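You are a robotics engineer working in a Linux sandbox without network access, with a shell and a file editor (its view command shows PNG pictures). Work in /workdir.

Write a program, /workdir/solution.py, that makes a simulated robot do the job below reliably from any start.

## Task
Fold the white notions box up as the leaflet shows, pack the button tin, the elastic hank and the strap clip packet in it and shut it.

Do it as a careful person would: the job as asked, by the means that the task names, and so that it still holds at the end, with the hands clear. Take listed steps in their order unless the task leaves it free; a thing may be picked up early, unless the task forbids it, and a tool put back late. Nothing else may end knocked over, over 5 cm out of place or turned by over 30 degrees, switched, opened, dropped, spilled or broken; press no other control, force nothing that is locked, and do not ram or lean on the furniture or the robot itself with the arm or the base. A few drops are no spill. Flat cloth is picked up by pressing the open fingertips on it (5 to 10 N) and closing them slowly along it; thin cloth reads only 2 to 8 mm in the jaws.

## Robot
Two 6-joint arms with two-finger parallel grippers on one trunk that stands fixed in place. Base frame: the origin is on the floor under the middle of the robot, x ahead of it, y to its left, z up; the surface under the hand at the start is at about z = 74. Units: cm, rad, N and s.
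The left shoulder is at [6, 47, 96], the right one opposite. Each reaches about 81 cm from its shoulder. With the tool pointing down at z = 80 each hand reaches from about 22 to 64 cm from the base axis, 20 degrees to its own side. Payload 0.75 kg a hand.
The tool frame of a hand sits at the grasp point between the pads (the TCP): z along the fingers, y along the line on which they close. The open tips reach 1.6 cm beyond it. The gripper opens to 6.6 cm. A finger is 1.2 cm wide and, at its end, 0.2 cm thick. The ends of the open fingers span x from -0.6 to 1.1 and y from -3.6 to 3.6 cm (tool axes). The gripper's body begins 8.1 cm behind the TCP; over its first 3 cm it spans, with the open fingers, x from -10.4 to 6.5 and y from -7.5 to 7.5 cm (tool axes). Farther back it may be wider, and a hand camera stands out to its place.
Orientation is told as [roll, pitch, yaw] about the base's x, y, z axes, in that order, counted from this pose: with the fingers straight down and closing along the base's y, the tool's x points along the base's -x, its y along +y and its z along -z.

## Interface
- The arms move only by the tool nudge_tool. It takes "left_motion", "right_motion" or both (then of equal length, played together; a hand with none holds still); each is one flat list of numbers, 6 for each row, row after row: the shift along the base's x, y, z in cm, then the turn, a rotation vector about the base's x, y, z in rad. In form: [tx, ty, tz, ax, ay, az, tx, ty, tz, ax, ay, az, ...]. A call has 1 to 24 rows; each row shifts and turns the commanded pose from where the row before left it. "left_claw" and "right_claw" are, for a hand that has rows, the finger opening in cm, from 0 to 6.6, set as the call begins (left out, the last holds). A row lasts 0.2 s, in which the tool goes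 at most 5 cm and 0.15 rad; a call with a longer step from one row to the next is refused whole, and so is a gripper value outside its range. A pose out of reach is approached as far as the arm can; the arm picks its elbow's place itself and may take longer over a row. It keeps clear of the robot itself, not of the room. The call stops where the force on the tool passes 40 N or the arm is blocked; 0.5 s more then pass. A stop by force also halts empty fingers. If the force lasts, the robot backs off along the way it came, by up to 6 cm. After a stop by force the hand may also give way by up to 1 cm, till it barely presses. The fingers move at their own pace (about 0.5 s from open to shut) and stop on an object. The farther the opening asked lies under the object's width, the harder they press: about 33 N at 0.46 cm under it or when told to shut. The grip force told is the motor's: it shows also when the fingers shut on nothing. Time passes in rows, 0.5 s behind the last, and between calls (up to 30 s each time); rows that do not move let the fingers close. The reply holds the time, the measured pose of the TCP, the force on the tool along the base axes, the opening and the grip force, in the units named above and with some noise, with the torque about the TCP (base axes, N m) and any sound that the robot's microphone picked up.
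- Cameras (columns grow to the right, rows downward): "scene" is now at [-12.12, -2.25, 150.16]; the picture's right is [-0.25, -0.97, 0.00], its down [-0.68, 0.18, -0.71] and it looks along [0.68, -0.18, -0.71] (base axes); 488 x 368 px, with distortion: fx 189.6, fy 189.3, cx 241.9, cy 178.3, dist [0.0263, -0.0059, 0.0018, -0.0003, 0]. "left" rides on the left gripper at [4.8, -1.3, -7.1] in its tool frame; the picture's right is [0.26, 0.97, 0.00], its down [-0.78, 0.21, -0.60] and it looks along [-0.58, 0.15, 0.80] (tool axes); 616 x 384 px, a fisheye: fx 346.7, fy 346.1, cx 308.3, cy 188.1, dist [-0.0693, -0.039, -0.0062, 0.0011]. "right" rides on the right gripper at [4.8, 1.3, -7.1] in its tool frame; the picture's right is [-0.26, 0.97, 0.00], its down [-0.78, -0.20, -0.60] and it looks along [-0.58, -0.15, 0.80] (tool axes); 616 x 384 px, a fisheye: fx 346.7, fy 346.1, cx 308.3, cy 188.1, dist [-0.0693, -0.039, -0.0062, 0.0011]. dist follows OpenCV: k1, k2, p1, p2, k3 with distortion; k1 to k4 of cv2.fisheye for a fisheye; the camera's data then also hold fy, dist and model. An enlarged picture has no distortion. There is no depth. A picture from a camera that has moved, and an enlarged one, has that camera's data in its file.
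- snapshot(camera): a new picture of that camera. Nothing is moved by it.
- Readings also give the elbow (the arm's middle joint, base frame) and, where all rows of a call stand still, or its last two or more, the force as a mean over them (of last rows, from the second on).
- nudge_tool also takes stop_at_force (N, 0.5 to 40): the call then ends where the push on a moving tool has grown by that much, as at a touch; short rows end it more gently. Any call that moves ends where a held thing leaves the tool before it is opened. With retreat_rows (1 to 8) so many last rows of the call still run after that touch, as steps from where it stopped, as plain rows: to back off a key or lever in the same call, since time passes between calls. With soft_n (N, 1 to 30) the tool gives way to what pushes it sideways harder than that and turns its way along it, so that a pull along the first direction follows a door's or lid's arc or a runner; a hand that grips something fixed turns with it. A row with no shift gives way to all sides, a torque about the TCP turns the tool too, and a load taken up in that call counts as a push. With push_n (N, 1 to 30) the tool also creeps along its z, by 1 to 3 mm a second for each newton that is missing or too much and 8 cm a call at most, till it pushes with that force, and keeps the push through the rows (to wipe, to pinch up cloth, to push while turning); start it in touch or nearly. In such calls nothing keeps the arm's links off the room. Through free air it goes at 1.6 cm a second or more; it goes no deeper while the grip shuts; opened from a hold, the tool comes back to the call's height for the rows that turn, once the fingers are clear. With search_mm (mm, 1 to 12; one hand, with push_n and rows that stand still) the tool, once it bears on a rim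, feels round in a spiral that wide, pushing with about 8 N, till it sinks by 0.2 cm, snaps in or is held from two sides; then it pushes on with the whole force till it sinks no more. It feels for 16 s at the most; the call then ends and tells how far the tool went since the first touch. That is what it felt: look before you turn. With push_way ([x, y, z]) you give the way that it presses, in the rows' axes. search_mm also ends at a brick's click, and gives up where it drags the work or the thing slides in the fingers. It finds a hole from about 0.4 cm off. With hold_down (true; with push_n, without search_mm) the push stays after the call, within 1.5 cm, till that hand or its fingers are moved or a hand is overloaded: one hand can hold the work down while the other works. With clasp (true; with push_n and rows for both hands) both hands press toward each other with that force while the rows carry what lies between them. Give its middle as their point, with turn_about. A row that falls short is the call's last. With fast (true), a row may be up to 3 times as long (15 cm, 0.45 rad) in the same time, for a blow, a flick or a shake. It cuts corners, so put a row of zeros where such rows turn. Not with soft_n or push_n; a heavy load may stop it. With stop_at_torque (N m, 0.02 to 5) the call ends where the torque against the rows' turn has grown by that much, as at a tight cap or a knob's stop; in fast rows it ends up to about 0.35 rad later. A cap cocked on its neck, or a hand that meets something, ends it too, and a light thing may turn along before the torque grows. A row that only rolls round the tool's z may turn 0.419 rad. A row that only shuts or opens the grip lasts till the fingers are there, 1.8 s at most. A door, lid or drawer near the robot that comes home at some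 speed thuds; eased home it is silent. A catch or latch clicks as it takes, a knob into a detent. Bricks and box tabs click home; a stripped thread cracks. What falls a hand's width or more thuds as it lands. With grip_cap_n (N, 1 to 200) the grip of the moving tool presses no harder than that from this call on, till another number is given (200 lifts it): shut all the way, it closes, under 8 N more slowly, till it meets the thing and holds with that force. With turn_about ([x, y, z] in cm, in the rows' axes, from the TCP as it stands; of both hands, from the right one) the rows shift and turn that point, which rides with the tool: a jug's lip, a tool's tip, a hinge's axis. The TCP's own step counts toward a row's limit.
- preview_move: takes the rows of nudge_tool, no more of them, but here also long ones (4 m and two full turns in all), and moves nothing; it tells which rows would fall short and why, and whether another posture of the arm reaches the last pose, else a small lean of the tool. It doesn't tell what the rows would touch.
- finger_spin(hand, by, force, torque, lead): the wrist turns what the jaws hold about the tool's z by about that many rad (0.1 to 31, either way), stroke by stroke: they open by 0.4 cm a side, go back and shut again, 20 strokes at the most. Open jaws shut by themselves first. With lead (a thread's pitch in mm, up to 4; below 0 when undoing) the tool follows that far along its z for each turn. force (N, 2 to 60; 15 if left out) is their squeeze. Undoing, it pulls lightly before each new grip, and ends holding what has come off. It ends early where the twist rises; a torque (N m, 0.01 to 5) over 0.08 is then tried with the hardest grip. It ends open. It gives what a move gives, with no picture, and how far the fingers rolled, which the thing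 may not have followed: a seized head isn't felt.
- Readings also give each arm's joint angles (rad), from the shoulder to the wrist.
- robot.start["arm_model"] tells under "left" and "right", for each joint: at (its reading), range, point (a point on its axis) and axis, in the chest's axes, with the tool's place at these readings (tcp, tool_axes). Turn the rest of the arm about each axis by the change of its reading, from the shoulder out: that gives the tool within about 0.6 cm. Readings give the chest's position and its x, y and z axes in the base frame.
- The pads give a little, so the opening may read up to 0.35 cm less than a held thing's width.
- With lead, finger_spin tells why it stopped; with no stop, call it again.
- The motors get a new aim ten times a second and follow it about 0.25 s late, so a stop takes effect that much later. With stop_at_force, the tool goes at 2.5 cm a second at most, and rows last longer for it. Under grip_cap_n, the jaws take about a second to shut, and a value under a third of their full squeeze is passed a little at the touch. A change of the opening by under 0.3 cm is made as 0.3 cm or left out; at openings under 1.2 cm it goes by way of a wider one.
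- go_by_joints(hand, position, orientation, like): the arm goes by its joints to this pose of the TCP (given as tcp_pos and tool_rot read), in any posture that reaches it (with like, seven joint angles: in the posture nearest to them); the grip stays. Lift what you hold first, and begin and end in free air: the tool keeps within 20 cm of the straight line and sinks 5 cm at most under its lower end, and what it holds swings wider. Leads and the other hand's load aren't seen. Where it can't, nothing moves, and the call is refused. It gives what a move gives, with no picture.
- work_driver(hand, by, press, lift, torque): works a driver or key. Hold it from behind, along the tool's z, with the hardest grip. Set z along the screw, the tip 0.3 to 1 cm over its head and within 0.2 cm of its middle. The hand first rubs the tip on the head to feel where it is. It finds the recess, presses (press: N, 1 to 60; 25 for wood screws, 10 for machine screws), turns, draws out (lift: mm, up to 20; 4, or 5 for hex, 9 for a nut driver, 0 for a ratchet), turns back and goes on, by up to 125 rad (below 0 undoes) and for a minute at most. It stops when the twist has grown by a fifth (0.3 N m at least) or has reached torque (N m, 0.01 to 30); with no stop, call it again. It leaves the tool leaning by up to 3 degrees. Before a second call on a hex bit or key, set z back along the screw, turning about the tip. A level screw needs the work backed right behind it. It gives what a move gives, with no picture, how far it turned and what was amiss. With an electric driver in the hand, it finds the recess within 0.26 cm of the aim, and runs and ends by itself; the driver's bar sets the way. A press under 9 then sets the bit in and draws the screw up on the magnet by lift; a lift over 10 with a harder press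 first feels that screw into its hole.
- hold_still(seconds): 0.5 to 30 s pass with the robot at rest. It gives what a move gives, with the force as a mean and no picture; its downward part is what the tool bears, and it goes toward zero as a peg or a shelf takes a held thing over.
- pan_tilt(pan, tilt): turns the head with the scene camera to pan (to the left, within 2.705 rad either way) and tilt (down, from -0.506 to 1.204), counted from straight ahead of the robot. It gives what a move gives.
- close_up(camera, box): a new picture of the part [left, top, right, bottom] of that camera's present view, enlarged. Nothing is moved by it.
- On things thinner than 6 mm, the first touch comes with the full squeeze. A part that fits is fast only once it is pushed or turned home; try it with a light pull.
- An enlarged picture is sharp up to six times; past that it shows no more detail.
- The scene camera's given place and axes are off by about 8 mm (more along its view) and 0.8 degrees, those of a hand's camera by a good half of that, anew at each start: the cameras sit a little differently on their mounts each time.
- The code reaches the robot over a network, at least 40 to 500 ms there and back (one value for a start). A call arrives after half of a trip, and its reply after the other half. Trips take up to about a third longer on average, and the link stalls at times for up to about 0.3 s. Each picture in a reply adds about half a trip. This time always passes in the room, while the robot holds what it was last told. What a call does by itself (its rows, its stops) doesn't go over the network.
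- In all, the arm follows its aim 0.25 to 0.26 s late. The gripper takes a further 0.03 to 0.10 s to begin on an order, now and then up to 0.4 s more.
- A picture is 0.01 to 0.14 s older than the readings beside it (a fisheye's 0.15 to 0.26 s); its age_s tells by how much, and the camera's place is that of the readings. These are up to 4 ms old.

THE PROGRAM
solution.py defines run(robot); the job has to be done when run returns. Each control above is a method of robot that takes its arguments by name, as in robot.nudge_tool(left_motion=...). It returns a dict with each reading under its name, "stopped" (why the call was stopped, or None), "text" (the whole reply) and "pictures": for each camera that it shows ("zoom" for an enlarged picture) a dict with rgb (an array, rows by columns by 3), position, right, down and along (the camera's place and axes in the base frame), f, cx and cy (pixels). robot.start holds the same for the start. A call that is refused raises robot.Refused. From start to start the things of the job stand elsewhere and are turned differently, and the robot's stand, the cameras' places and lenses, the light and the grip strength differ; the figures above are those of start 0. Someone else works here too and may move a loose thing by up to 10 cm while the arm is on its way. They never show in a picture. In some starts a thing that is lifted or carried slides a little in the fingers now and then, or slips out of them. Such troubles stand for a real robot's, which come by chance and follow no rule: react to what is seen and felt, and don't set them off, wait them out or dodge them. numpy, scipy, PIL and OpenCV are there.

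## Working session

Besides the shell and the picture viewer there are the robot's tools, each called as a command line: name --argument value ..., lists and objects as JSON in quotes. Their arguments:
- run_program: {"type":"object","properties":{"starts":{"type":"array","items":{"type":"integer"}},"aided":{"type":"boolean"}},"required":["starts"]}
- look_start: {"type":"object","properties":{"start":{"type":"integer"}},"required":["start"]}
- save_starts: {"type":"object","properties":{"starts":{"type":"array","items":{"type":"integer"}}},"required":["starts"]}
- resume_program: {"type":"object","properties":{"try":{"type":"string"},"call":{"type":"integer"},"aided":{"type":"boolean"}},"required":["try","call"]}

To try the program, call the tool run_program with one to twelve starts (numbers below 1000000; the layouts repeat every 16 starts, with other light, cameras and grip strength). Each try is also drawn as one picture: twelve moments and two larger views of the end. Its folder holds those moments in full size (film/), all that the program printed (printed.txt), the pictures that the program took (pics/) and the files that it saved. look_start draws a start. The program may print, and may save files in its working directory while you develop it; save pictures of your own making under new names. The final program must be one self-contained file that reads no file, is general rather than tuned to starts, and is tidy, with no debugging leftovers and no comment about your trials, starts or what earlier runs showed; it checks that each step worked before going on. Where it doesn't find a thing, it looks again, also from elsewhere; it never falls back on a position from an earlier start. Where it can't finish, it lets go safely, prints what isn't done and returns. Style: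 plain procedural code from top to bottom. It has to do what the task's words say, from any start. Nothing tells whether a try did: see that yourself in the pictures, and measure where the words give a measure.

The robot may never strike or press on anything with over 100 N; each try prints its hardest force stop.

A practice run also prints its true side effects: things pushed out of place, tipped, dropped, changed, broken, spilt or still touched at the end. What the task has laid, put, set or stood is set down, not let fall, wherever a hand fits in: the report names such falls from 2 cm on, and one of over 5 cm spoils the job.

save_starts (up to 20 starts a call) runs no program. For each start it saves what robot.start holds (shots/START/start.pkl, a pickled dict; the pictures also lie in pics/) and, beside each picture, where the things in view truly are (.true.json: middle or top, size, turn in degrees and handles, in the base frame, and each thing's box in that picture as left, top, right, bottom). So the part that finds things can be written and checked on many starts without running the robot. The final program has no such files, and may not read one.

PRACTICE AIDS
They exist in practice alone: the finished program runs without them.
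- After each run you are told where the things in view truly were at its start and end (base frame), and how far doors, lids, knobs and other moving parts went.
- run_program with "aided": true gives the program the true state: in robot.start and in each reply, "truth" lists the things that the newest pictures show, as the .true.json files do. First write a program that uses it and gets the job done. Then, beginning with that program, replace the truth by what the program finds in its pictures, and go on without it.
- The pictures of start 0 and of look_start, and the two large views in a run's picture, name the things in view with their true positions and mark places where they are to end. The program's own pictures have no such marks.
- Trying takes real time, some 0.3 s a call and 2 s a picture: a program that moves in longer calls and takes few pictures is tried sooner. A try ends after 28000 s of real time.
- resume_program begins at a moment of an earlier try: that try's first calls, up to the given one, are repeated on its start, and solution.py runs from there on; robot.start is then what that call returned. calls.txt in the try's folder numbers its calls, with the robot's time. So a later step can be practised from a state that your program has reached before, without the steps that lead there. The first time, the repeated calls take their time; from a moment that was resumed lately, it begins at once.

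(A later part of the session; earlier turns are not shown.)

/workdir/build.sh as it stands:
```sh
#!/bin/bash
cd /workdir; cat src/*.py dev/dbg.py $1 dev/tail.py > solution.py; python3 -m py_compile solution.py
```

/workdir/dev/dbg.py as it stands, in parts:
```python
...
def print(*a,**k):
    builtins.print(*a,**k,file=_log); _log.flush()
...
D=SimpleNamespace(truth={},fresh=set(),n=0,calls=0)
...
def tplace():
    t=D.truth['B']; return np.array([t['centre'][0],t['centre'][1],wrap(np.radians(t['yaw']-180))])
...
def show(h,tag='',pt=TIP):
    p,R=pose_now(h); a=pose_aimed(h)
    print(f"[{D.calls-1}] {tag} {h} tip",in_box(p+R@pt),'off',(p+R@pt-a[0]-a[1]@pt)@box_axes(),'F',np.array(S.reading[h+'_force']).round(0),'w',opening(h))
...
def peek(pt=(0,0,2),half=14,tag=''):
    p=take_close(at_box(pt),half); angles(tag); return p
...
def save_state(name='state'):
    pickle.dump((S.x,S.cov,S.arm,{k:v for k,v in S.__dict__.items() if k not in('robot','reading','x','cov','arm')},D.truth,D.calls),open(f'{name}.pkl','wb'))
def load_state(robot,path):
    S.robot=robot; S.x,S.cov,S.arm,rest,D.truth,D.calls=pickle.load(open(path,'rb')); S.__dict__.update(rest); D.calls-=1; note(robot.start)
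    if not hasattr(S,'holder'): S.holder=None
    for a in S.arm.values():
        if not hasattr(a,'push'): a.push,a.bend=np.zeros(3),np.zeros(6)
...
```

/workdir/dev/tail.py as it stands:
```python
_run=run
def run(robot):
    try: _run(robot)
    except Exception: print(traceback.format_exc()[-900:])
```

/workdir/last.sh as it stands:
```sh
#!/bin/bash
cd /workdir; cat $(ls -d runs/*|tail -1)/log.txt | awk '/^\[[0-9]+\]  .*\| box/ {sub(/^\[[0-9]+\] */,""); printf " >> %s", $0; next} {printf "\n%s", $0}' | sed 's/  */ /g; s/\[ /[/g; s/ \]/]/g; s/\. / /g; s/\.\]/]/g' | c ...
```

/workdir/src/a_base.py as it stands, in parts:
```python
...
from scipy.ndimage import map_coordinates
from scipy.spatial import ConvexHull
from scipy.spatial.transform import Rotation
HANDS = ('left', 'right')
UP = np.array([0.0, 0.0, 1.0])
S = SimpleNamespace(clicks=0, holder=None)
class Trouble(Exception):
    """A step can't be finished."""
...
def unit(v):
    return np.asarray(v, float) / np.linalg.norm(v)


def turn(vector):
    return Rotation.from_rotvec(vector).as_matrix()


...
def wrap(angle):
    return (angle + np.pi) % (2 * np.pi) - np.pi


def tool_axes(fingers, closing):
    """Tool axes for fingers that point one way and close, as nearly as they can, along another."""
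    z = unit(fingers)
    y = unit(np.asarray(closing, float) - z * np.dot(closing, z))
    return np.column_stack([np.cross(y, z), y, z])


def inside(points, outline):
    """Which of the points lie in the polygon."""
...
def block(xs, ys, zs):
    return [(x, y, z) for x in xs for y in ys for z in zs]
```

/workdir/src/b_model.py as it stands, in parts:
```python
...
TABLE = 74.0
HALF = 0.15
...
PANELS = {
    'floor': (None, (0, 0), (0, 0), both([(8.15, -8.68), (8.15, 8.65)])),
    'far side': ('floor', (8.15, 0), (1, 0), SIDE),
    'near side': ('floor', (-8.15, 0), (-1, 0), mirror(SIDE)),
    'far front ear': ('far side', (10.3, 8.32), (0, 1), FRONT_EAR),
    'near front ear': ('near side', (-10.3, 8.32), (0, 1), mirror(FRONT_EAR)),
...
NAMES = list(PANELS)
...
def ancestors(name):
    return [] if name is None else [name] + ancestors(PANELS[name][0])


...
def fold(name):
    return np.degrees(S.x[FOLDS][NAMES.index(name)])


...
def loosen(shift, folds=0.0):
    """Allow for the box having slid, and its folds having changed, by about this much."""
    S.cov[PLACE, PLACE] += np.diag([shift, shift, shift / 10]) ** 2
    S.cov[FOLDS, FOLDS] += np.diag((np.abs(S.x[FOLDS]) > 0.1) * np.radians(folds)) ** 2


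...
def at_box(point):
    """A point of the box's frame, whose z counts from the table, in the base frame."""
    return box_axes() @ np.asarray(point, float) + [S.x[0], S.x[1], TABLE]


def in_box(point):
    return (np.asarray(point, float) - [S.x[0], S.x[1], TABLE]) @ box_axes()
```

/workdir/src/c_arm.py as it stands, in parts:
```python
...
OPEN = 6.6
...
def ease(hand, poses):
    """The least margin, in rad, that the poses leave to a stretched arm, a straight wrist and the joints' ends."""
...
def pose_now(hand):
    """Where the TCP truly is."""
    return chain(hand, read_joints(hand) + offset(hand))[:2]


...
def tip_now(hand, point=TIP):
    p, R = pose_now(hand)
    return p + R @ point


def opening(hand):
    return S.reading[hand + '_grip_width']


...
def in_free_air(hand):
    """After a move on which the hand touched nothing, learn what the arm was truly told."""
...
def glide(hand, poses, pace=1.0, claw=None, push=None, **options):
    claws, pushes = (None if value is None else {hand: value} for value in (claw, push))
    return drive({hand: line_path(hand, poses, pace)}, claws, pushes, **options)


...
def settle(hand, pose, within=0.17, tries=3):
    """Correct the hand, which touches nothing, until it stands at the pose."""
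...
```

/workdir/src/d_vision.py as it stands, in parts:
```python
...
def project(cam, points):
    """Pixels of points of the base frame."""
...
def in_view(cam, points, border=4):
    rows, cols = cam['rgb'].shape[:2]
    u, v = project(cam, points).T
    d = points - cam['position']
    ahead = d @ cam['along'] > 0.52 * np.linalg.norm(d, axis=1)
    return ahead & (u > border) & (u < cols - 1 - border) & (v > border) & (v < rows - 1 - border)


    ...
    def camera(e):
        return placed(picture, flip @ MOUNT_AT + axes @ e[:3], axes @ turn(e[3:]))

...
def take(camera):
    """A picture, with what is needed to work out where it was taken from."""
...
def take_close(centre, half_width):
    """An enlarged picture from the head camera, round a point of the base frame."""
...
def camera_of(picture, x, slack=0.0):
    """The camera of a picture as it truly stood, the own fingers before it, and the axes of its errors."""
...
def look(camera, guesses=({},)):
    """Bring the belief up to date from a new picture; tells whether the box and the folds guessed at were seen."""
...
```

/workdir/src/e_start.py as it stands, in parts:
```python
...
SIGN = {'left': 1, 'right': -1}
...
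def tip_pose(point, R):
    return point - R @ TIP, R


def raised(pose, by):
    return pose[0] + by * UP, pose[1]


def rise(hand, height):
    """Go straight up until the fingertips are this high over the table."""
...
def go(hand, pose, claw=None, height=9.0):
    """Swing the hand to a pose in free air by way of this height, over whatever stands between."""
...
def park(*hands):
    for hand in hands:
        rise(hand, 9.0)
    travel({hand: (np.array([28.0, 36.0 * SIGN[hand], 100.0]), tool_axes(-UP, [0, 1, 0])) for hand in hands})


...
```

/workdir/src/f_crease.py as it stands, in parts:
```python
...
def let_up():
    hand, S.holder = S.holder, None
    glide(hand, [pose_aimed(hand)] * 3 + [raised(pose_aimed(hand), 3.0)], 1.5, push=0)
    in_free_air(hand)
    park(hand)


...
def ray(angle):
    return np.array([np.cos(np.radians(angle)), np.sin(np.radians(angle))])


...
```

View /workdir/tmp/m.png

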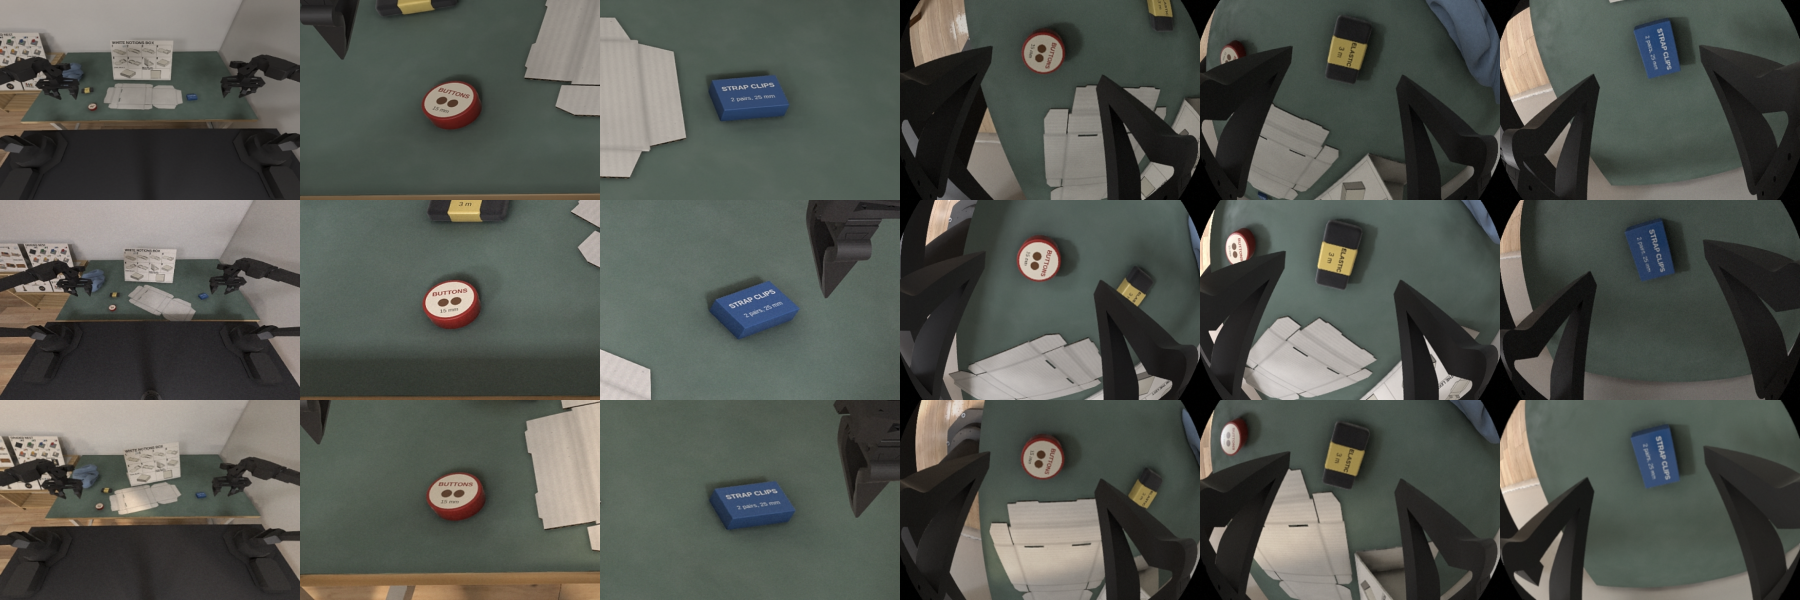

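```bash
cd /workdir; cat dev/lib.py; cat > tmp/col.py <<'E'
exec(open('/workdir/dev/lib.py').read())
import pickle
np.set_printoptions(precision=2,suppress=True,linewidth=200)
def feat(c): l=np.log(np.asarray(c,float)+4); return np.array([l[0]-l[1],l[2]-l[1],l[1]])
for s in (3,4,5,6,7,8):
    data,S.arm=pickle.load(open(f'/workdir/runs/068_start{s}/items.pkl','rb'))
    for d in data[1:4]+data[4::2]:
        p=d['picture']; cam=camera_of(p,d['x'],d['slack'].get(p['source'],0))[0]
        t=d['truth'][d['name']]; c=np.array(t['centre']); R=turn(UP*np.radians(t['yaw']))
        e=unit((cam['position']-c)*[1,1,0])
        def col(pts):
            uv=project(cam,np.array(pts)).round().astype(int); return feat(np.median(p['rgb'][uv[:,1],uv[:,0]],0))
        ring=[c+[6*np.cos(a),6*np.sin(a),-1] for a in np.arange(0,6.28,.5)]
        out={'tab':col(ring)}
        if 'tin' in d['name']: out['red']=col([c+turn(UP*a)@e*2.4+[0,0,z] for a in (-.5,0,.5) for z in (0,.5,.9)])
        elif 'hank' in d['name']:
            out['yel']=col([c+R@[a,b,.9] for a in (-1,0,1) for b in (-1.5,0,1.5)]); out['blk']=col([c+R@[a,b,.9] for a in (-3,3) for b in (-1,0,1)])
        else: out['blu']=col([c+R@[a,b,1] for a in (-2,0,2) for b in (-1.5,0,1.5)])
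        print(s,p['source'][:2],' '.join(f'{k}{v}' for k,v in out.items()),end=' | ')
        if 'packet' in d['name']: print()
E
python3 tmp/col.py | sed 's/  */ /g; s/\[ /[/g'; python3 - <<'E'
import pickle,cv2,numpy as np
data,arm=pickle.load(open(f'/workdir/runs/068_start7/items.pkl','rb'))
cv2.imwrite('/workdir/tmp/m.png',np.hstack([data[k]['picture']['rgb'][:300,130:490,::-1] for k in (5,7,9)]))
E
```

```text
import glob,pickle,sys
_src=''.join(open(f).read() for f in sorted(glob.glob('/workdir/src/*.py')))
exec(_src)
np.set_printoptions(precision=2,suppress=True,linewidth=200)
3 sc tab[-0.13 -0.1 4.44] red[0.87 -0.08 3.99] | 3 sc tab[-0.14 -0.09 4.54] yel[0.1 -0.4 4.99] blk[0.03 0. 4.01] | 3 sc tab[-0.13 -0.09 4.56] blu[-0.33 0.4 4.39] | 
3 le tab[-0.13 -0.1 4.39] red[0.85 -0.11 3.69] | 3 le tab[-0.15 -0.09 4.36] yel[0.12 -0.58 4.73] blk[0.01 -0.03 3.61] | 3 ri tab[-0.13 -0.08 4.6 ] blu[-0.37 0.42 4.34] | 
4 sc tab[-0.16 -0.1 4.39] red[0.03 -0.1 5.05] | 4 sc tab[-0.17 -0.1 4.56] yel[0.1 -0.48 5.11] blk[-0.07 -0.07 4.26] | 4 sc tab[-0.17 -0.09 4.54] blu[-0.33 0.34 4.37] | 
4 le tab[-0.11 -0.13 4.53] red[0.3 -0.07 4.04] | 4 le tab[-0.1 -0.1 4.56] yel[0.14 -0.62 5.09] blk[0. -0.04 3.73] | 4 ri tab[-0.06 -0.14 4.5 ] blu[-0.24 0.36 4.17] | 
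5 sc tab[-0.1 -0.06 4.65] red[0.91 -0.11 4.17] | 5 sc tab[-0.11 -0.08 4.72] yel[0.1 -0.29 4.91] blk[0.02 0.01 4.08] | 5 sc tab[-0.12 -0.06 4.72] blu[-0.3 0.36 4.48] | 
5 le tab[-0.13 -0.06 4.61] red[0.92 -0.07 3.83] | 5 le tab[-0.14 -0.07 4.68] yel[0.13 -0.52 5.15] blk[0.02 0.02 3.83] | 5 ri tab[-0.12 -0.08 4.34] blu[-0.34 0.42 4.13] | 
6 sc tab[-0.15 -0.15 4.77] red[0.03 -0.15 5.42] | 6 sc tab[-0.14 -0.17 4.76] yel[0.11 -0.56 5.28] blk[-0.02 -0.07 4.14] | 6 sc tab[-0.14 -0.17 4.78] blu[-0.25 0.3 4.56] | 
6 le tab[-0.14 -0.13 4.77] red[0.32 -0.17 3.91] | 6 le tab[-0.16 -0.15 4.83] yel[0.11 -0.48 5.29] blk[-0.02 -0.08 4.09] | 6 ri tab[-0.14 -0.16 4.73] blu[-0.21 0.27 4.55] | 
7 sc tab[-0.11 -0.12 4.49] red[0.93 -0.19 3.56] | 7 sc tab[-0.1 -0.13 4.56] yel[0.14 -0.54 5.12] blk[0.03 -0.02 4.08] | 7 sc tab[-0.11 -0.1 4.57] blu[-0.32 0.36 4.38] | 
7 le tab[-0.1 -0.09 4.39] red[0.71 -0.13 3.5 ] | 7 le tab[-0.13 -0.11 4.43] yel[0.14 -0.55 4.95] blk[0.04 0.03 3.54] | 7 ri tab[-0.13 -0.09 4.58] blu[-0.3 0.37 4.39] | 
8 sc tab[-0.09 -0.17 4.67] red[1.11 -0.21 3.76] | 8 sc tab[-0.09 -0.19 4.77] yel[0.16 -0.58 5.28] blk[0.07 -0.08 4.12] | 8 sc tab[-0.09 -0.17 4.8 ] blu[-0.3 0.32 4.6 ] | 
8 le tab[-0.11 -0.19 4.64] red[0.98 -0.29 3.93] | 8 le tab[-0.11 -0.18 4.64] yel[0.14 -0.64 5.15] blk[0.01 -0.11 3.78] | 8 ri tab[-0.1 -0.21 4.44] blu[-0.23 0.2 4.34] | 
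```

View /workdir/tmp/m.png

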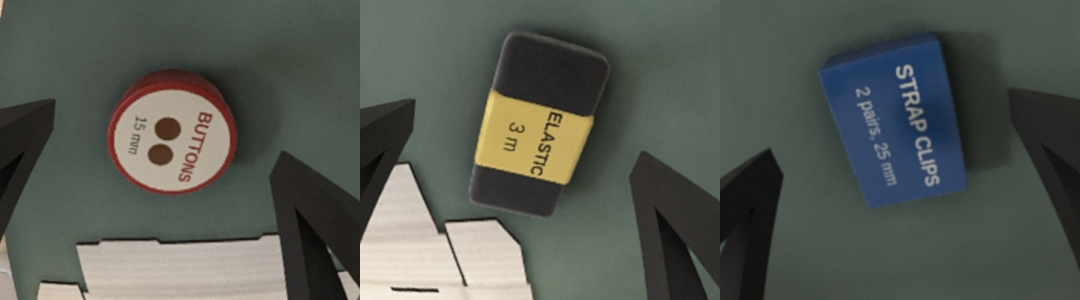

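```bash
cd /workdir; sed -i 's/^from scipy.spatial import ConvexHull/from scipy.optimize import least_squares\nfrom scipy.spatial import ConvexHull/' src/a_base.py; cat > src/i_items.py <<'E'
# ---------------------------------------------------------------- seeing the three things

COMPASS = np.array([ray(angle) for angle in range(0, 360, 15)])
TOPS = np.array([(x, y, TABLE + 1.0) for x in np.arange(18.0, 68.0) for y in np.arange(-62.0, 62.0)])


def slab(length, width, height):
    return np.array(block((-length / 2, 0, length / 2), (-width / 2, width / 2), (0, height)))


def thing(name, body, patch, tint, spot):
    """A thing to pack: its shape, that of its coloured part, the test for that colour, and its spot in the box."""
    return SimpleNamespace(name=name, body=body, patch=patch, tint=np.array(tint), spot=spot,
                           width=np.ptp(body[:, 1]), round=len(body) > 12, place=None)


DRUM = np.array([(*2.5 * way, z) for way in COMPASS for z in (0.0, 2.1)])
TIN = thing('button tin', DRUM, DRUM, (1.0, -1.3, 0.3, -0.2), (3.7, -3.5))
HANK = thing('elastic hank', slab(7.8, 4.0, 1.8), slab(3.3, 4.0, 1.8), (0.3, 0.7, -1.0, -0.28), (-2.2, 3.2))
PACKET = thing('strap clip packet', slab(6.2, 4.2, 2.0), slab(6.2, 4.2, 2.0), (-1.0, 0.0, 1.0, -0.24), (-3.1, -3.7))
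THINGS = (TIN, HANK, PACKET)


def level_at(point):
    """The height of what a thing lies on there: the table, or the card that lies on it."""
    spot = in_box([*point[:2], TABLE])[None, :2]
    lying = [name for name in NAMES if all(abs(fold(n)) < 15 for n in ancestors(name))]
    return TABLE + 2 * HALF * any(inside(spot, PANELS[name][3])[0] for name in lying)


def laid(points, place, level=None):
    """Points of a thing that lies at this place (x, y and the direction of its length)."""
    return points @ turn(UP * place[2]).T + [*place[:2], level_at(place) if level is None else level]


def dark_ends(cam, light, place):
    """Whether the hank's black ends show on both sides of its band."""
    points = laid(np.array(block((-2.8, -1.2, 1.2, 2.8), (-1.0, 0.0, 1.0), (1.8,))), place)
    ends = np.median(map_coordinates(light, project(cam, points).T[::-1], order=1, mode='nearest').reshape(4, 3), axis=1)
    return min(ends[1], ends[2]) - max(ends[0], ends[3]) > 0.45


def spot_thing(picture, item):
    """The place at which a thing's outline fits a patch of its colour, and how badly; None if there is no such patch."""
    source = picture['source']
    cam = camera_of(picture, S.x, S.arm[source].slack if source in HANDS else 0.0)[0]
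    logs = np.log(cv2.GaussianBlur(picture['rgb'].astype(np.float32), (0, 0), 0.8) + 8)
    mask = (logs @ item.tint[:3] + item.tint[3] > 0).astype(np.uint8)
    mask = cv2.morphologyEx(mask, cv2.MORPH_CLOSE, np.ones((5, 5), np.uint8))
    tops = TOPS[in_view(cam, TOPS, 0)]
    pixels, best = project(cam, tops), None
    for contour in cv2.findContours(mask, cv2.RETR_EXTERNAL, cv2.CHAIN_APPROX_SIMPLE)[0] if len(tops) else []:
        reach = (contour[:, 0] @ COMPASS.T).max(0) + 0.5
        away = np.linalg.norm(pixels - (reach @ COMPASS) * 2 / len(COMPASS), axis=1)
        start = tops[away.argmin()]
        scale, level = cam['f'] / np.linalg.norm(start - cam['position']), level_at(start)
        if away.min() > 1.5 * scale or not 2.0 < 2 * reach.mean() / scale < 10.0:
            continue

        def miss(place):
            return ((project(cam, laid(item.patch, place, level)) @ COMPASS.T).max(0) - reach) / scale

        for yaw in [0.0] if item.round else np.radians([0, 45, 90, 135]):
            fit = least_squares(miss, [*start[:2], yaw], loss='soft_l1', f_scale=0.1, max_nfev=25)
            badness = np.abs(fit.fun).mean()
            if badness < (best[1] if best else 0.6) and (item is not HANK or dark_ends(cam, logs[..., 1], fit.x)):
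                best = fit.x, badness
    return best
E
cat > tmp/it.py <<'E'
exec(open('/workdir/dev/lib.py').read())
import time
t0=time.time()
for s in (3,4,5,6,7,8):
    data,S.arm=pickle.load(open(f'/workdir/runs/068_start{s}/items.pkl','rb'))
    for item in THINGS:
        out=[]
        for d in data:
            S.x=d['x']
            for h in HANDS: S.arm[h].slack=d['slack'][h]
            r=spot_thing(d['picture'],item); t=data[-1]['truth'][item.name]
            own=d['name'] in(item.name,'scene')
            if r is None:
                if own: out.append('NONE')
                continue
            e=r[0][:2]-t['centre'][:2]; a=0 if item.round else np.degrees(wrap(2*(r[0][2]-np.radians(t['yaw'])))/2)
            if own: out.append(f'({e[0]:.1f},{e[1]:.1f},{a:.0f}) {r[1]:.2f}')
            elif np.linalg.norm(e)>2: out.append(f'FALSE{r[0][:2].round()} {r[1]:.2f}')
        print(s,item.name[:6],' '.join(out))
print(time.time()-t0)
E
python3 tmp/it.py
```

```text
3 button NONE (-0.3,-0.2,0) 0.06 (0.3,0.2,0) 0.07 (0.2,0.1,0) 0.10
3 elasti (-0.5,0.2,-4) 0.11 FALSE[38. 35.] 0.20 (-0.6,-0.1,1) 0.13 FALSE[39. 35.] 0.18 FALSE[38. 35.] 0.18 (0.6,0.4,-1) 0.14 (0.2,0.1,-1) 0.18
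3 strap  (0.7,0.4,1) 0.12 (0.5,0.3,1) 0.04 FALSE[ 48. -25.] 0.20 FALSE[64. 54.] 0.46 (0.3,0.5,-0) 0.08 (0.2,0.2,-0) 0.10
4 button NONE (-1.6,-0.2,0) 0.08 (-1.3,-0.2,0) 0.04 (-1.3,-0.1,0) 0.05 FALSE[26. -4.] 0.24
4 elasti (-1.5,0.4,-2) 0.20 (-1.7,0.0,1) 0.14 FALSE[36. 39.] 0.18 FALSE[36. 39.] 0.19 (-1.3,-0.2,-2) 0.12 (-1.3,-0.2,-1) 0.13
4 strap  (-0.8,0.6,4) 0.18 (-1.0,0.5,1) 0.04 FALSE[59. 58.] 0.17 (-1.0,0.4,1) 0.12 (-1.0,0.4,1) 0.10
5 button NONE (-0.2,-0.1,0) 0.05 (-0.2,0.0,0) 0.05 (-0.3,0.0,0) 0.07
5 elasti (-0.2,0.2,-6) 0.15 FALSE[33. 27.] 0.17 (-0.4,-0.2,0) 0.13 FALSE[33. 27.] 0.18 FALSE[33. 27.] 0.16 (-0.2,-0.2,-2) 0.19 (-0.3,-0.3,-2) 0.19
5 strap  (-0.7,0.3,-5) 0.12 (-0.9,0.2,0) 0.05 FALSE[55. 45.] 0.55 FALSE[66. 42.] 0.53 (-0.8,0.0,1) 0.04 (-0.8,0.0,0) 0.04
6 button NONE (-0.8,-0.2,0) 0.06 (-0.8,0.0,0) 0.07 (-0.9,0.0,0) 0.08
6 elasti (-0.9,-0.0,-16) 0.23 FALSE[32. 26.] 0.19 (-1.0,-0.2,-1) 0.09 (-0.6,0.1,-2) 0.15 (-0.8,-0.0,-1) 0.16
6 strap  (-0.4,0.2,2) 0.08 (-0.5,0.2,1) 0.08 FALSE[69. 55.] 0.49 FALSE[57. 43.] 0.49 (-0.8,0.2,-0) 0.12 (-0.9,0.1,-0) 0.14
7 button NONE (0.6,-0.4,0) 0.06 (0.4,-0.1,0) 0.05 (0.4,-0.1,0) 0.06
7 elasti (0.6,-0.0,-11) 0.14 FALSE[38. 32.] 0.18 (0.5,-0.4,1) 0.10 (0.5,-0.2,-3) 0.16 (0.5,-0.3,-1) 0.19
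7 strap  (-0.2,0.1,-5) 0.13 (-0.4,0.1,-1) 0.07 FALSE[61. 46.] 0.11 (-0.1,-0.2,-1) 0.05 (0.0,-0.2,-1) 0.03
8 button NONE (0.1,0.1,0) 0.05 (-0.2,0.1,0) 0.05 (-0.1,0.2,0) 0.07
8 elasti NONE FALSE[34. 28.] 0.19 (-0.1,0.0,-0) 0.07 (-0.2,0.0,-2) 0.13 (-13.9,-4.1,39) 0.10
8 strap  (0.0,0.6,1) 0.23 (-0.2,0.6,-0) 0.09 (0.5,0.4,-1) 0.11 (0.5,0.3,-1) 0.10
3.4107906818389893
```

```bash
cd /workdir; python3 - <<'E'
s=open('src/i_items.py').read()
s=s.replace('''    """A thing to pack: its shape, that of its coloured part, the test for that colour, and its spot in the box."""''','''    """A thing to pack: its shape, that of its coloured part, tests of log colours for that, and its spot in the box."""''')
s=s.replace("(1.0, -1.3, 0.3, -0.2)","[(1.0, -1.3, 0.3, -0.2)]").replace("(0.3, 0.7, -1.0, -0.28)","[(0.3, 0.7, -1.0, -0.26), (-1.0, 1.0, 0.0, 0.22)]").replace("(-1.0, 0.0, 1.0, -0.24)","[(-1.0, 0.0, 1.0, -0.24)]")
s=s.replace("mask = (logs @ item.tint[:3] + item.tint[3] > 0).astype(np.uint8)","mask = (logs @ item.tint[:, :3].T + item.tint[:, 3] > 0).all(2).astype(np.uint8)")
open('src/i_items.py','w').write(s)
E
cat > tmp/it2.py <<'E'
exec(open('/workdir/dev/lib.py').read())
DD=[pickle.load(open(f'/workdir/runs/068_start{s}/items.pkl','rb')) for s in (3,4,5,6,7,8)]
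for L,W,H in ((3.3,4,1.8),(3.0,4,1.8),(3.0,3.8,1.8),(2.8,3.8,1.8),(3.0,3.6,1.8),(3.3,3.8,1.8),(3.15,3.8,1.7)):
    HANK.patch=slab(L,W,H); b=[]
    for data,S.arm in DD:
        for d in data:
            if d['name']!=HANK.name: continue
            S.x=d['x']
            for h in HANDS: S.arm[h].slack=d['slack'][h]
            r=spot_thing(d['picture'],HANK); b.append(r[1] if r else 1)
    print(L,W,H,np.round(np.mean(b),3),np.round(b,2))
E
python3 tmp/it2.py; python3 tmp/it.py | grep elasti
```

```text
3.3 4 1.8 0.135 [0.11 0.14 0.18 0.13 0.12 0.13 0.11 0.19 0.18 0.08 0.14 0.16 0.09 0.15 0.18 0.07 0.13 0.15]
3.0 4 1.8 0.079 [0.06 0.08 0.11 0.05 0.07 0.07 0.06 0.11 0.11 0.05 0.08 0.09 0.06 0.09 0.11 0.05 0.08 0.08]
3.0 3.8 1.8 0.088 [0.05 0.1  0.1  0.06 0.1  0.09 0.06 0.1  0.1  0.08 0.09 0.09 0.08 0.1  0.1  0.09 0.11 0.09]
2.8 3.8 1.8 0.104 [0.1  0.1  0.08 0.1  0.13 0.1  0.11 0.08 0.08 0.14 0.09 0.08 0.12 0.09 0.08 0.16 0.12 0.09]
3.0 3.6 1.8 0.124 [0.09 0.13 0.11 0.1  0.15 0.13 0.1  0.12 0.12 0.13 0.12 0.12 0.12 0.13 0.12 0.14 0.15 0.13]
3.3 3.8 1.8 0.113 [0.07 0.13 0.15 0.08 0.13 0.12 0.07 0.16 0.16 0.04 0.13 0.14 0.06 0.14 0.16 0.03 0.13 0.13]
3.15 3.8 1.7 0.09 [0.04 0.1  0.11 0.05 0.1  0.1  0.04 0.12 0.12 0.05 0.1  0.1  0.07 0.11 0.11 0.06 0.11 0.1 ]
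3 elasti (-0.5,0.1,-5) 0.11 (-0.6,-0.1,1) 0.11 (0.6,0.4,-1) 0.14 (0.2,0.1,-1) 0.18
4 elasti (-1.5,0.5,4) 0.12 (-1.6,0.0,2) 0.13 (-1.3,-0.2,-1) 0.12 (-1.3,-0.2,-1) 0.13 FALSE[ 25. -18.] 0.25
5 elasti (-0.1,0.2,-7) 0.13 (-0.5,-0.3,-1) 0.11 (-0.3,-0.2,-2) 0.19 (-0.3,-0.3,-2) 0.18
6 elasti (-0.9,0.0,-16) 0.25 (-1.0,-0.2,-1) 0.08 (-0.6,0.1,-2) 0.14 (-0.8,-0.1,-1) 0.16
7 elasti (0.6,0.0,-5) 0.21 (0.5,-0.4,1) 0.09 (0.5,-0.2,-3) 0.15 (0.5,-0.3,-1) 0.18
8 elasti NONE (-0.1,0.0,-0) 0.07 (-0.2,0.0,-2) 0.13 (-0.1,0.1,-2) 0.15
```

```bash
cd /workdir; sed -i 's/slab(3.3, 4.0, 1.8)/slab(3.05, 3.95, 1.8)/' src/i_items.py; cat >> src/i_items.py <<'E'


def see_thing(picture, item):
    """Take a thing's place from a picture; tells whether the picture shows it."""
    found = spot_thing(picture, item)
    if found is None or found[1] > 0.25:
        return False
    place = found[0]
    if item.place is not None:
        place[2] = item.place[2] + (0.0 if item.round else wrap(2 * (place[2] - item.place[2])) / 2)
    item.place = place
    return True


def find_thing(item):
    """Search the table for a thing with the head camera, and if need be with the hands' cameras."""
    side = -1 if item is PACKET else 1
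    near = [] if item.place is None else [(*item.place[:2], 18)]
    for x, y, half_width in near + [(42, 34 * side, 26), (40, 0, 26), (42, -34 * side, 26)]:
        if see_thing(take_close(np.array([x, y, TABLE]), half_width), item):
            return
    for hand in HANDS[::side]:
        for x, y in ((28, 36), (26, 50), (28, 14), (36, 26)):
            go(hand, (np.array([x, y * SIGN[hand], 98.0]), tool_axes(-UP, [0, 1, 0])), OPEN)
            if see_thing(take(hand), item):
                return park(hand)
        park(hand)
    raise Trouble(f'the {item.name} is not to be seen')


# ---------------------------------------------------------------- moving the three things

def grip_pose(place, pitch, lift=0.0):
    """The pose with the fingertips astride a thing at this place, or so high over the table."""
    R = turn(UP * place[2]) @ tool_axes([np.sin(pitch), 0, -np.cos(pitch)], [0, 1, 0])
    return tip_pose(np.r_[place[:2], (TABLE + lift if lift else level_at(place)) + 0.6], R)


def view_pose(place, pitch, height):
    p, R = grip_pose(place, pitch, height)
    return p + 0.35 * height * R[:, 0], R


def carry_poses(start, goal, pitch, lift):
    return [grip_pose(start + t * (goal - start), pitch, lift) for t in (0, 0.5, 1)] + [grip_pose(goal, pitch)]


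def plan_carry(item, goal, lift):
    """Choose a hand, its turn round the thing, the goal's turn and a pitch of the fingers that the arm manages well."""
    best = (0.1, None)
    for hand in HANDS:
        for yaw in item.place[2] + np.arange(0, 2 * np.pi, np.pi / (4 if item.round else 1)):
            for swing in wrap(goal[2] - yaw + np.array([0, np.pi])):
                for pitch in (0.0, 0.2, -0.2) if abs(swing) < 2.5 else ():
                    start, end = np.r_[item.place[:2], yaw], np.r_[goal[:2], yaw + swing]
                    poses = [view_pose(start, pitch, 10), grip_pose(start, pitch)] + carry_poses(start, end, pitch, lift)
                    score = ease(hand, poses) - 0.4 * abs(pitch) - 0.02 * abs(swing)
                    if score > best[0]:
                        best = (score, (hand, yaw, yaw + swing, pitch))
    if best[1] is None:
        raise Trouble(f'the {item.name} lies out of reach')
    return best[1]


def come_over(hand, item, pitch):
    """Bring the open hand down over a thing in stages; tells whether the thing was seen to stay in its place."""
    for height, within in ((10.0, 3.0), (5.0, 0.7)):
        before = item.place.copy()
        go(hand, view_pose(before, pitch, height), OPEN, height)
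        if not see_thing(take(hand), item):
            park(hand)
            find_thing(item)
            return False
        if np.linalg.norm((item.place - before) * [1, 1, 5]) > within:
            return False
    return True


def holds(hand, item):
    return abs(opening(hand) - item.width) < 0.7


def carry(item, goal, lift):
    """One try at taking a thing to a goal, at this height over the table. The hand ends looking at where it left it."""
    hand, item.place[2], end_yaw, pitch = plan_carry(item, goal, lift)
    print('plan', item.name, hand, item.place, end_yaw, pitch)
    if not come_over(hand, item, pitch):
        return
    goal, pose = np.r_[goal[:2], end_yaw], grip_pose(item.place, pitch)
    glide(hand, [raised(pose, 2.5)], 1.5, min(OPEN, item.width + 2.0))
    in_free_air(hand)
    settle(hand, raised(pose, 2.5))
    if not glide(hand, [pose], 0.8):
        glide(hand, [pose] * 7, 1.0, 0.0, grip_cap_n=30)
    show(hand, 'gripped')
    if holds(hand, item):
        *over, down = carry_poses(item.place, goal, pitch, lift)
        stopped = glide(hand, over, 2.0)
        in_free_air(hand)
        show(hand, 'over')
        take(hand)
        item.place[:2] = tip_now(hand)[:2]
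        if not stopped and holds(hand, item):
            settle(hand, over[-1])
            glide(hand, [raised(down, 1.0)], 1.0)
            glide(hand, [down] * 2, 0.4)
            show(hand, 'down')
            item.place = goal
    glide(hand, [pose_now(hand)] * 4, 1.0, min(OPEN, item.width + 0.8))
    rise(hand, 7.0)
    go(hand, view_pose(item.place, pitch, 10.0), OPEN, 10.0)
    seen = see_thing(take(hand), item)
    park(hand)
    if not seen:
        find_thing(item)


def spot_in_box(item):
    return np.r_[at_box([*item.spot, 0])[:2], S.x[2]]


def is_packed(item):
    """Whether a thing lies near its spot and clear of where the wings and the flap come down."""
    points = in_box(laid(item.body, item.place))[:, :2]
    print('packed?', item.name, points.mean(0), np.abs(points).max(0))
    return np.abs(points).max() < 6.7 and np.linalg.norm(points.mean(0) - item.spot) < 1.0


def pack(item):
    find_thing(item)
    for _ in range(7):
        see_box()
        carry(item, spot_in_box(item), 5.8)
        if is_packed(item):
            return
    raise Trouble(f'the {item.name} is not in the box')
E
cat >> src/d_vision.py <<'E'


def see_box():
    """Bring the box's place up to date with the head camera."""
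    loosen(0.5, 1.0)
    if not look((at_box([0, -7, 0]), 32)):
        raise Trouble('the box is not to be seen')
E
cat > dev/e42.py <<'E'
def run(robot):
    load_state(robot,'/workdir/runs/066_start10/state.pkl')
    D.only=('lid','BW')
    let_up()
    for item in THINGS:
        pack(item)
        t=D.truth[item.name]; print('   true',item.name,(np.array(t['centre'][:2])-tplace()[:2])@turn(UP*tplace()[2])[:2,:2],t['yaw'],t['centre'][2])
    peek((0,0,2),14)
    save_state('state'); print('saved at',D.calls-1)
E
./build.sh dev/e42.py
```

```text
(no output)
```

resume_program --try "066_start10" --call 373 --aided true

```text
start 10: the program ran to its end; ended at 873 s after 95 calls; force stops 0; side effects: none; picture: runs/069_start10/film.png
truly, at the start (base frame, cm): white notions box middle [40.4, 8.5, 74.1], turned 180.0 degrees; button tin middle [33.7, 36.0, 75.0], turned -88.0 degrees; white notions box inside top [40.4, 8.3, 74.3], turned 180.0 degrees; elastic hank middle [44.0, 38.2, 74.9], turned -96.0 degrees; strap clip packet middle [42.7, -33.1, 75.0], turned -77.0 degrees; white notions box inner wall middle [40.4, 24.2, 74.1], turned to 0.0 degrees (shut 90.0, open 0.0); white notions box wall top middle [40.4, 21.8, 74.1], turned to -0.0 degrees (shut 90.0, open 0.0); white notions box front wall middle [40.4, 19.3, 74.1], turned to -0.0 degrees (shut 90.0, open 0.0); white notions box right front ear middle [30.1, 19.5, 74.1], turned to -0.0 degrees (shut 90.0, open 0.0); white notions box left front ear middle [50.7, 19.5, 74.1], turned to -0.0 degrees (shut 90.0, open 0.0); white notions box right back ear middle [30.1, -2.3, 74.1], turned to 0.0 degrees (shut 90.0, open 0.0); white notions box right side middle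 [30.1, 8.5, 74.1], turned to 0.0 degrees (shut 90.0, open 0.0); white notions box right lid wing middle [31.0, -12.9, 74.1], turned to 0.0 degrees (shut 90.0, open 0.0); white notions box back wall middle [40.4, -2.4, 74.1], turned to -0.0 degrees (shut 90.0, open 0.0); white notions box lid middle [40.4, -12.7, 74.1], turned to 0.0 degrees (shut 90.0, open 0.0); white notions box left side middle [50.7, 8.4, 74.1], turned to 0.0 degrees (shut 90.0, open 0.0)
truly, at the end (base frame, cm): white notions box middle [38.3, 3.4, 74.1], turned 180.0 degrees; button tin middle [41.7, 0.1, 75.3], turned -127.0 degrees; white notions box inside top [38.3, 3.2, 74.3], turned 180.0 degrees; elastic hank middle [36.1, 6.7, 75.2], turned 179.0 degrees; strap clip packet middle [35.5, -0.4, 75.3], turned 1.0 degrees; white notions box lid flap middle [38.1, -26.3, 75.8], turned to 76.0 degrees (shut 90.0, open 0.0); white notions box right lid wing middle [30.6, -18.0, 75.8], turned to 96.8 degrees (shut 90.0, open 0.0); white notions box lid middle [38.1, -17.7, 74.2], turned to -0.0 degrees (shut 90.0, open 0.0); white notions box wall top middle [38.3, 11.7, 78.5], turned to 81.4 degrees (shut 90.0, open 0.0); white notions box right front ear middle [32.9, 11.8, 76.3], turned to 89.5 degrees (shut 90.0, open 0.0); white notions box left lid wing middle [45.7, -18.1, 75.8], turned to 94.7 degrees (shut 90.0, open 0.0); white notions box front wall middle [38.3, 12.1, 76.3], turned to 89.4 degrees (shut 90.0, open 0.0); white notions box inner wall middle [38.3, 11.4, 76.4], turned to 97.6 degrees (shut 90.0, open 0.0); white notions box left front ear middle [43.8, 11.7, 76.3], turned to 89.5 degrees (shut 90.0, open 0.0); white notions box right back ear middle [32.5, -5.1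, 76.3], turned to 85.0 degrees (shut 90.0, open 0.0); white notions box back wall middle [38.2, -7.4, 74.1], turned to 0.0 degrees (shut 90.0, open 0.0)
truly, parts that move: white notions box inner wall turns from 90 (shut) to 0 (open) degrees: 0 at the start, 0 to 97.6 on the way, 97.6 at the end; white notions box wall top turns from 90 (shut) to 0 (open) degrees: -0 at the start, -0 to 81.4 on the way, 81.4 at the end; white notions box front wall turns from 90 (shut) to 0 (open) degrees: -0 at the start, -0 to 89.4 on the way, 89.4 at the end; white notions box right front ear turns from 90 (shut) to 0 (open) degrees: -0 at the start, -0 to 89.5 on the way, 89.5 at the end; white notions box left front ear turns from 90 (shut) to 0 (open) degrees: -0 at the start, -0 to 89.5 on the way, 89.5 at the end; white notions box right back ear turns from 90 (shut) to 0 (open) degrees: 0 at the start, 0 to 85.2 on the way, 85 at the end; white notions box right side turns from 90 (shut) to 0 (open) degrees: 0 at the start, 0 to 90 on the way, 89.9 at the end; white notions box right lid wing turns from 90 (shut) to 0 (open) degrees: 0 at the start, 0 to 162.1 on the way, 96.8 at the end
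```

```bash
cd /workdir; ./last.sh 200
```

```text
[378] fit scene share 0.82 n 351 sur 1.2 place [38.32 3.55] -0.4 >> true | box [38.3, 3.4] 0 
plan button tin left [33.96 35.9 3.81] 3.134105646466871 -0.2
[385] gripped left tip [-4.43 32.7 0.47] off [-0.08 0.1 -0.13] F [-5 3 1] w 4.82
[386] over left tip [3.7 -3.32 6.41] off [-0 -0 -0] F [-10 13 1] w 4.82
[390] down left tip [3.58 -3.42 0.87] off [-0.12 0.08 -0.03] F [-7 9 5] w 4.82
packed? button tin [3.65 -3.42] [6.15 5.92]
 true button tin [3.4 -3.3] -127.0 75.3
[399] fit scene share 0.80 n 338 sur 0.3 place [38.32 3.54] -0.4 >> true | box [38.3, 3.4] 0 
plan elastic hank left [44.08 38.14 4.64] 3.1348819207446237 0.0
[406] gripped left tip [6.01 34.78 0.58] off [0.01 -0.06 -0.02] F [0 -0 6] w 3.74
[407] over left tip [-2.21 3.23 6.45] off [0 0 0] F [-7 10 1] w 3.74
[410] down left tip [-2.03 3.24 1.1] off [0.17 0.04 0.2] F [-1 2 8] w 3.74
packed? elastic hank [-2.18 3.26] [6.14 5.37]
 true elastic hank [-2.2 3.3] 179.0 75.2
[425] fit scene share 0.78 n 364 sur 0.2 place [38.32 3.53] -0.4 >> true | box [38.3, 3.4] 0 
plan strap clip packet right [42.48 -33.3 1.78] 3.134691377924881 0.0
[432] gripped right tip [4.59 -36.24 0.47] off [-0.12 0.02 -0.13] F [-5 -2 4] w 4.09
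[433] over right tip [-3.19 -3.74 6.32] off [-0 -0 -0] F [-8 -13 0] w 4.09
[436] down right tip [-3.01 -3.67 0.89] off [0.09 0.03 -0.01] F [1 2 2] w 4.09
packed? strap clip packet [-2.11 -4.07] [5.22 6.2]
[444] POOR FIT scene share 0.75 n 348 shows True t 1.4
[446] POOR FIT scene share 0.78 n 362 shows True t 1.3
[446] fit scene share 0.78 n 362 sur 0.3 place [38.31 3.53] -0.4 >> true | box [38.3, 3.4] 0 
[446] POOR FIT scene share 0.75 n 351 shows True t 1.2
[446] fit scene share 0.75 n 351 sur 0.3 place [38.32 3.52] -0.4 >> true | box [38.3, 3.4] 0 
plan strap clip packet right [36.19 -0.53 3.14] 3.13493007080365 0.0
[454] gripped right tip [-3.16 -3.64 0.91] off [-0.02 -0.04 0.01] F [-4 -7 4] w 4.1
[455] over right tip [-3.25 -3.75 6.54] off [-0 -0 0] F [4 6 -4] w 4.1
[460] down right tip [-3.09 -3.77 0.92] off [0.02 -0.07 0.02] F [-2 -1 6] w 4.1
packed? strap clip packet [-3.04 -3.68] [6.17 5.82]
 true strap clip packet [-2.8 -3.8] 1.0 75.3 >> | box [38.3, 3.4] 0 
saved at 468
```

```bash
cd /workdir; ls; ls src dev; wc -l src/*.py; cat build.sh; cat last.sh
```

```text
__pycache__
build.sh
dev
last.sh
mont.py
old
pics
runs
shots
solution.py
src
start0
tmp
dev:
an8.py
an8b.py
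an8c.py
armerr.pkl
armerr.py
armfit.py
boxposes.npy
clear.py
dbg.py
e1.py
e10.py
e11.py
e12.py
e13.py
e14.py
e15.py
e16.py
e17.py
e18.py
e19.py
e2.py
e20.py
e21.py
e22.py
e23.py
e24.py
e25.py
e26.py
e27.py
e28.py
e29.py
e3.py
e30.py
e31.py
e32.py
e33.py
e34.py
e35.py
e36.py
e37.py
e38.py
e39.py
e4.py
e40.py
e41.py
e42.py
e5.py
e6.py
e7.py
e8.py
e9.py
finger.pkl
fitdims.py
fitfinger.py
fitk.py
kin.py
lib.py
lib0.py
model.py
ortho.py
pinch.py
plot.py
refit.py
t1.py
t_search.py
tail.py
tips.py
vision.py

src:
a_base.py
b_model.py
c_arm.py
d_vision.py
e_start.py
f_crease.py
g_ears.py
h_front.py
i_items.py
j_lid.py
   70 src/a_base.py
  147 src/b_model.py
  265 src/c_arm.py
  354 src/d_vision.py
  112 src/e_start.py
  231 src/f_crease.py
   52 src/g_ears.py
   89 src/h_front.py
  204 src/i_items.py
  115 src/j_lid.py
 1639 total
#!/bin/bash
cd /workdir; cat src/*.py dev/dbg.py $1 dev/tail.py > solution.py; python3 -m py_compile solution.py
#!/bin/bash
cd /workdir; cat $(ls -d runs/*|tail -1)/log.txt | awk '/^\[[0-9]+\]  .*\| box/ {sub(/^\[[0-9]+\] */,""); printf " >> %s", $0; next} {printf "\n%s", $0}' | sed 's/  */ /g; s/\[ /[/g; s/ \]/]/g; s/\. / /g; s/\.\]/]/g' | cut -c1-${1:-200}; echo
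```

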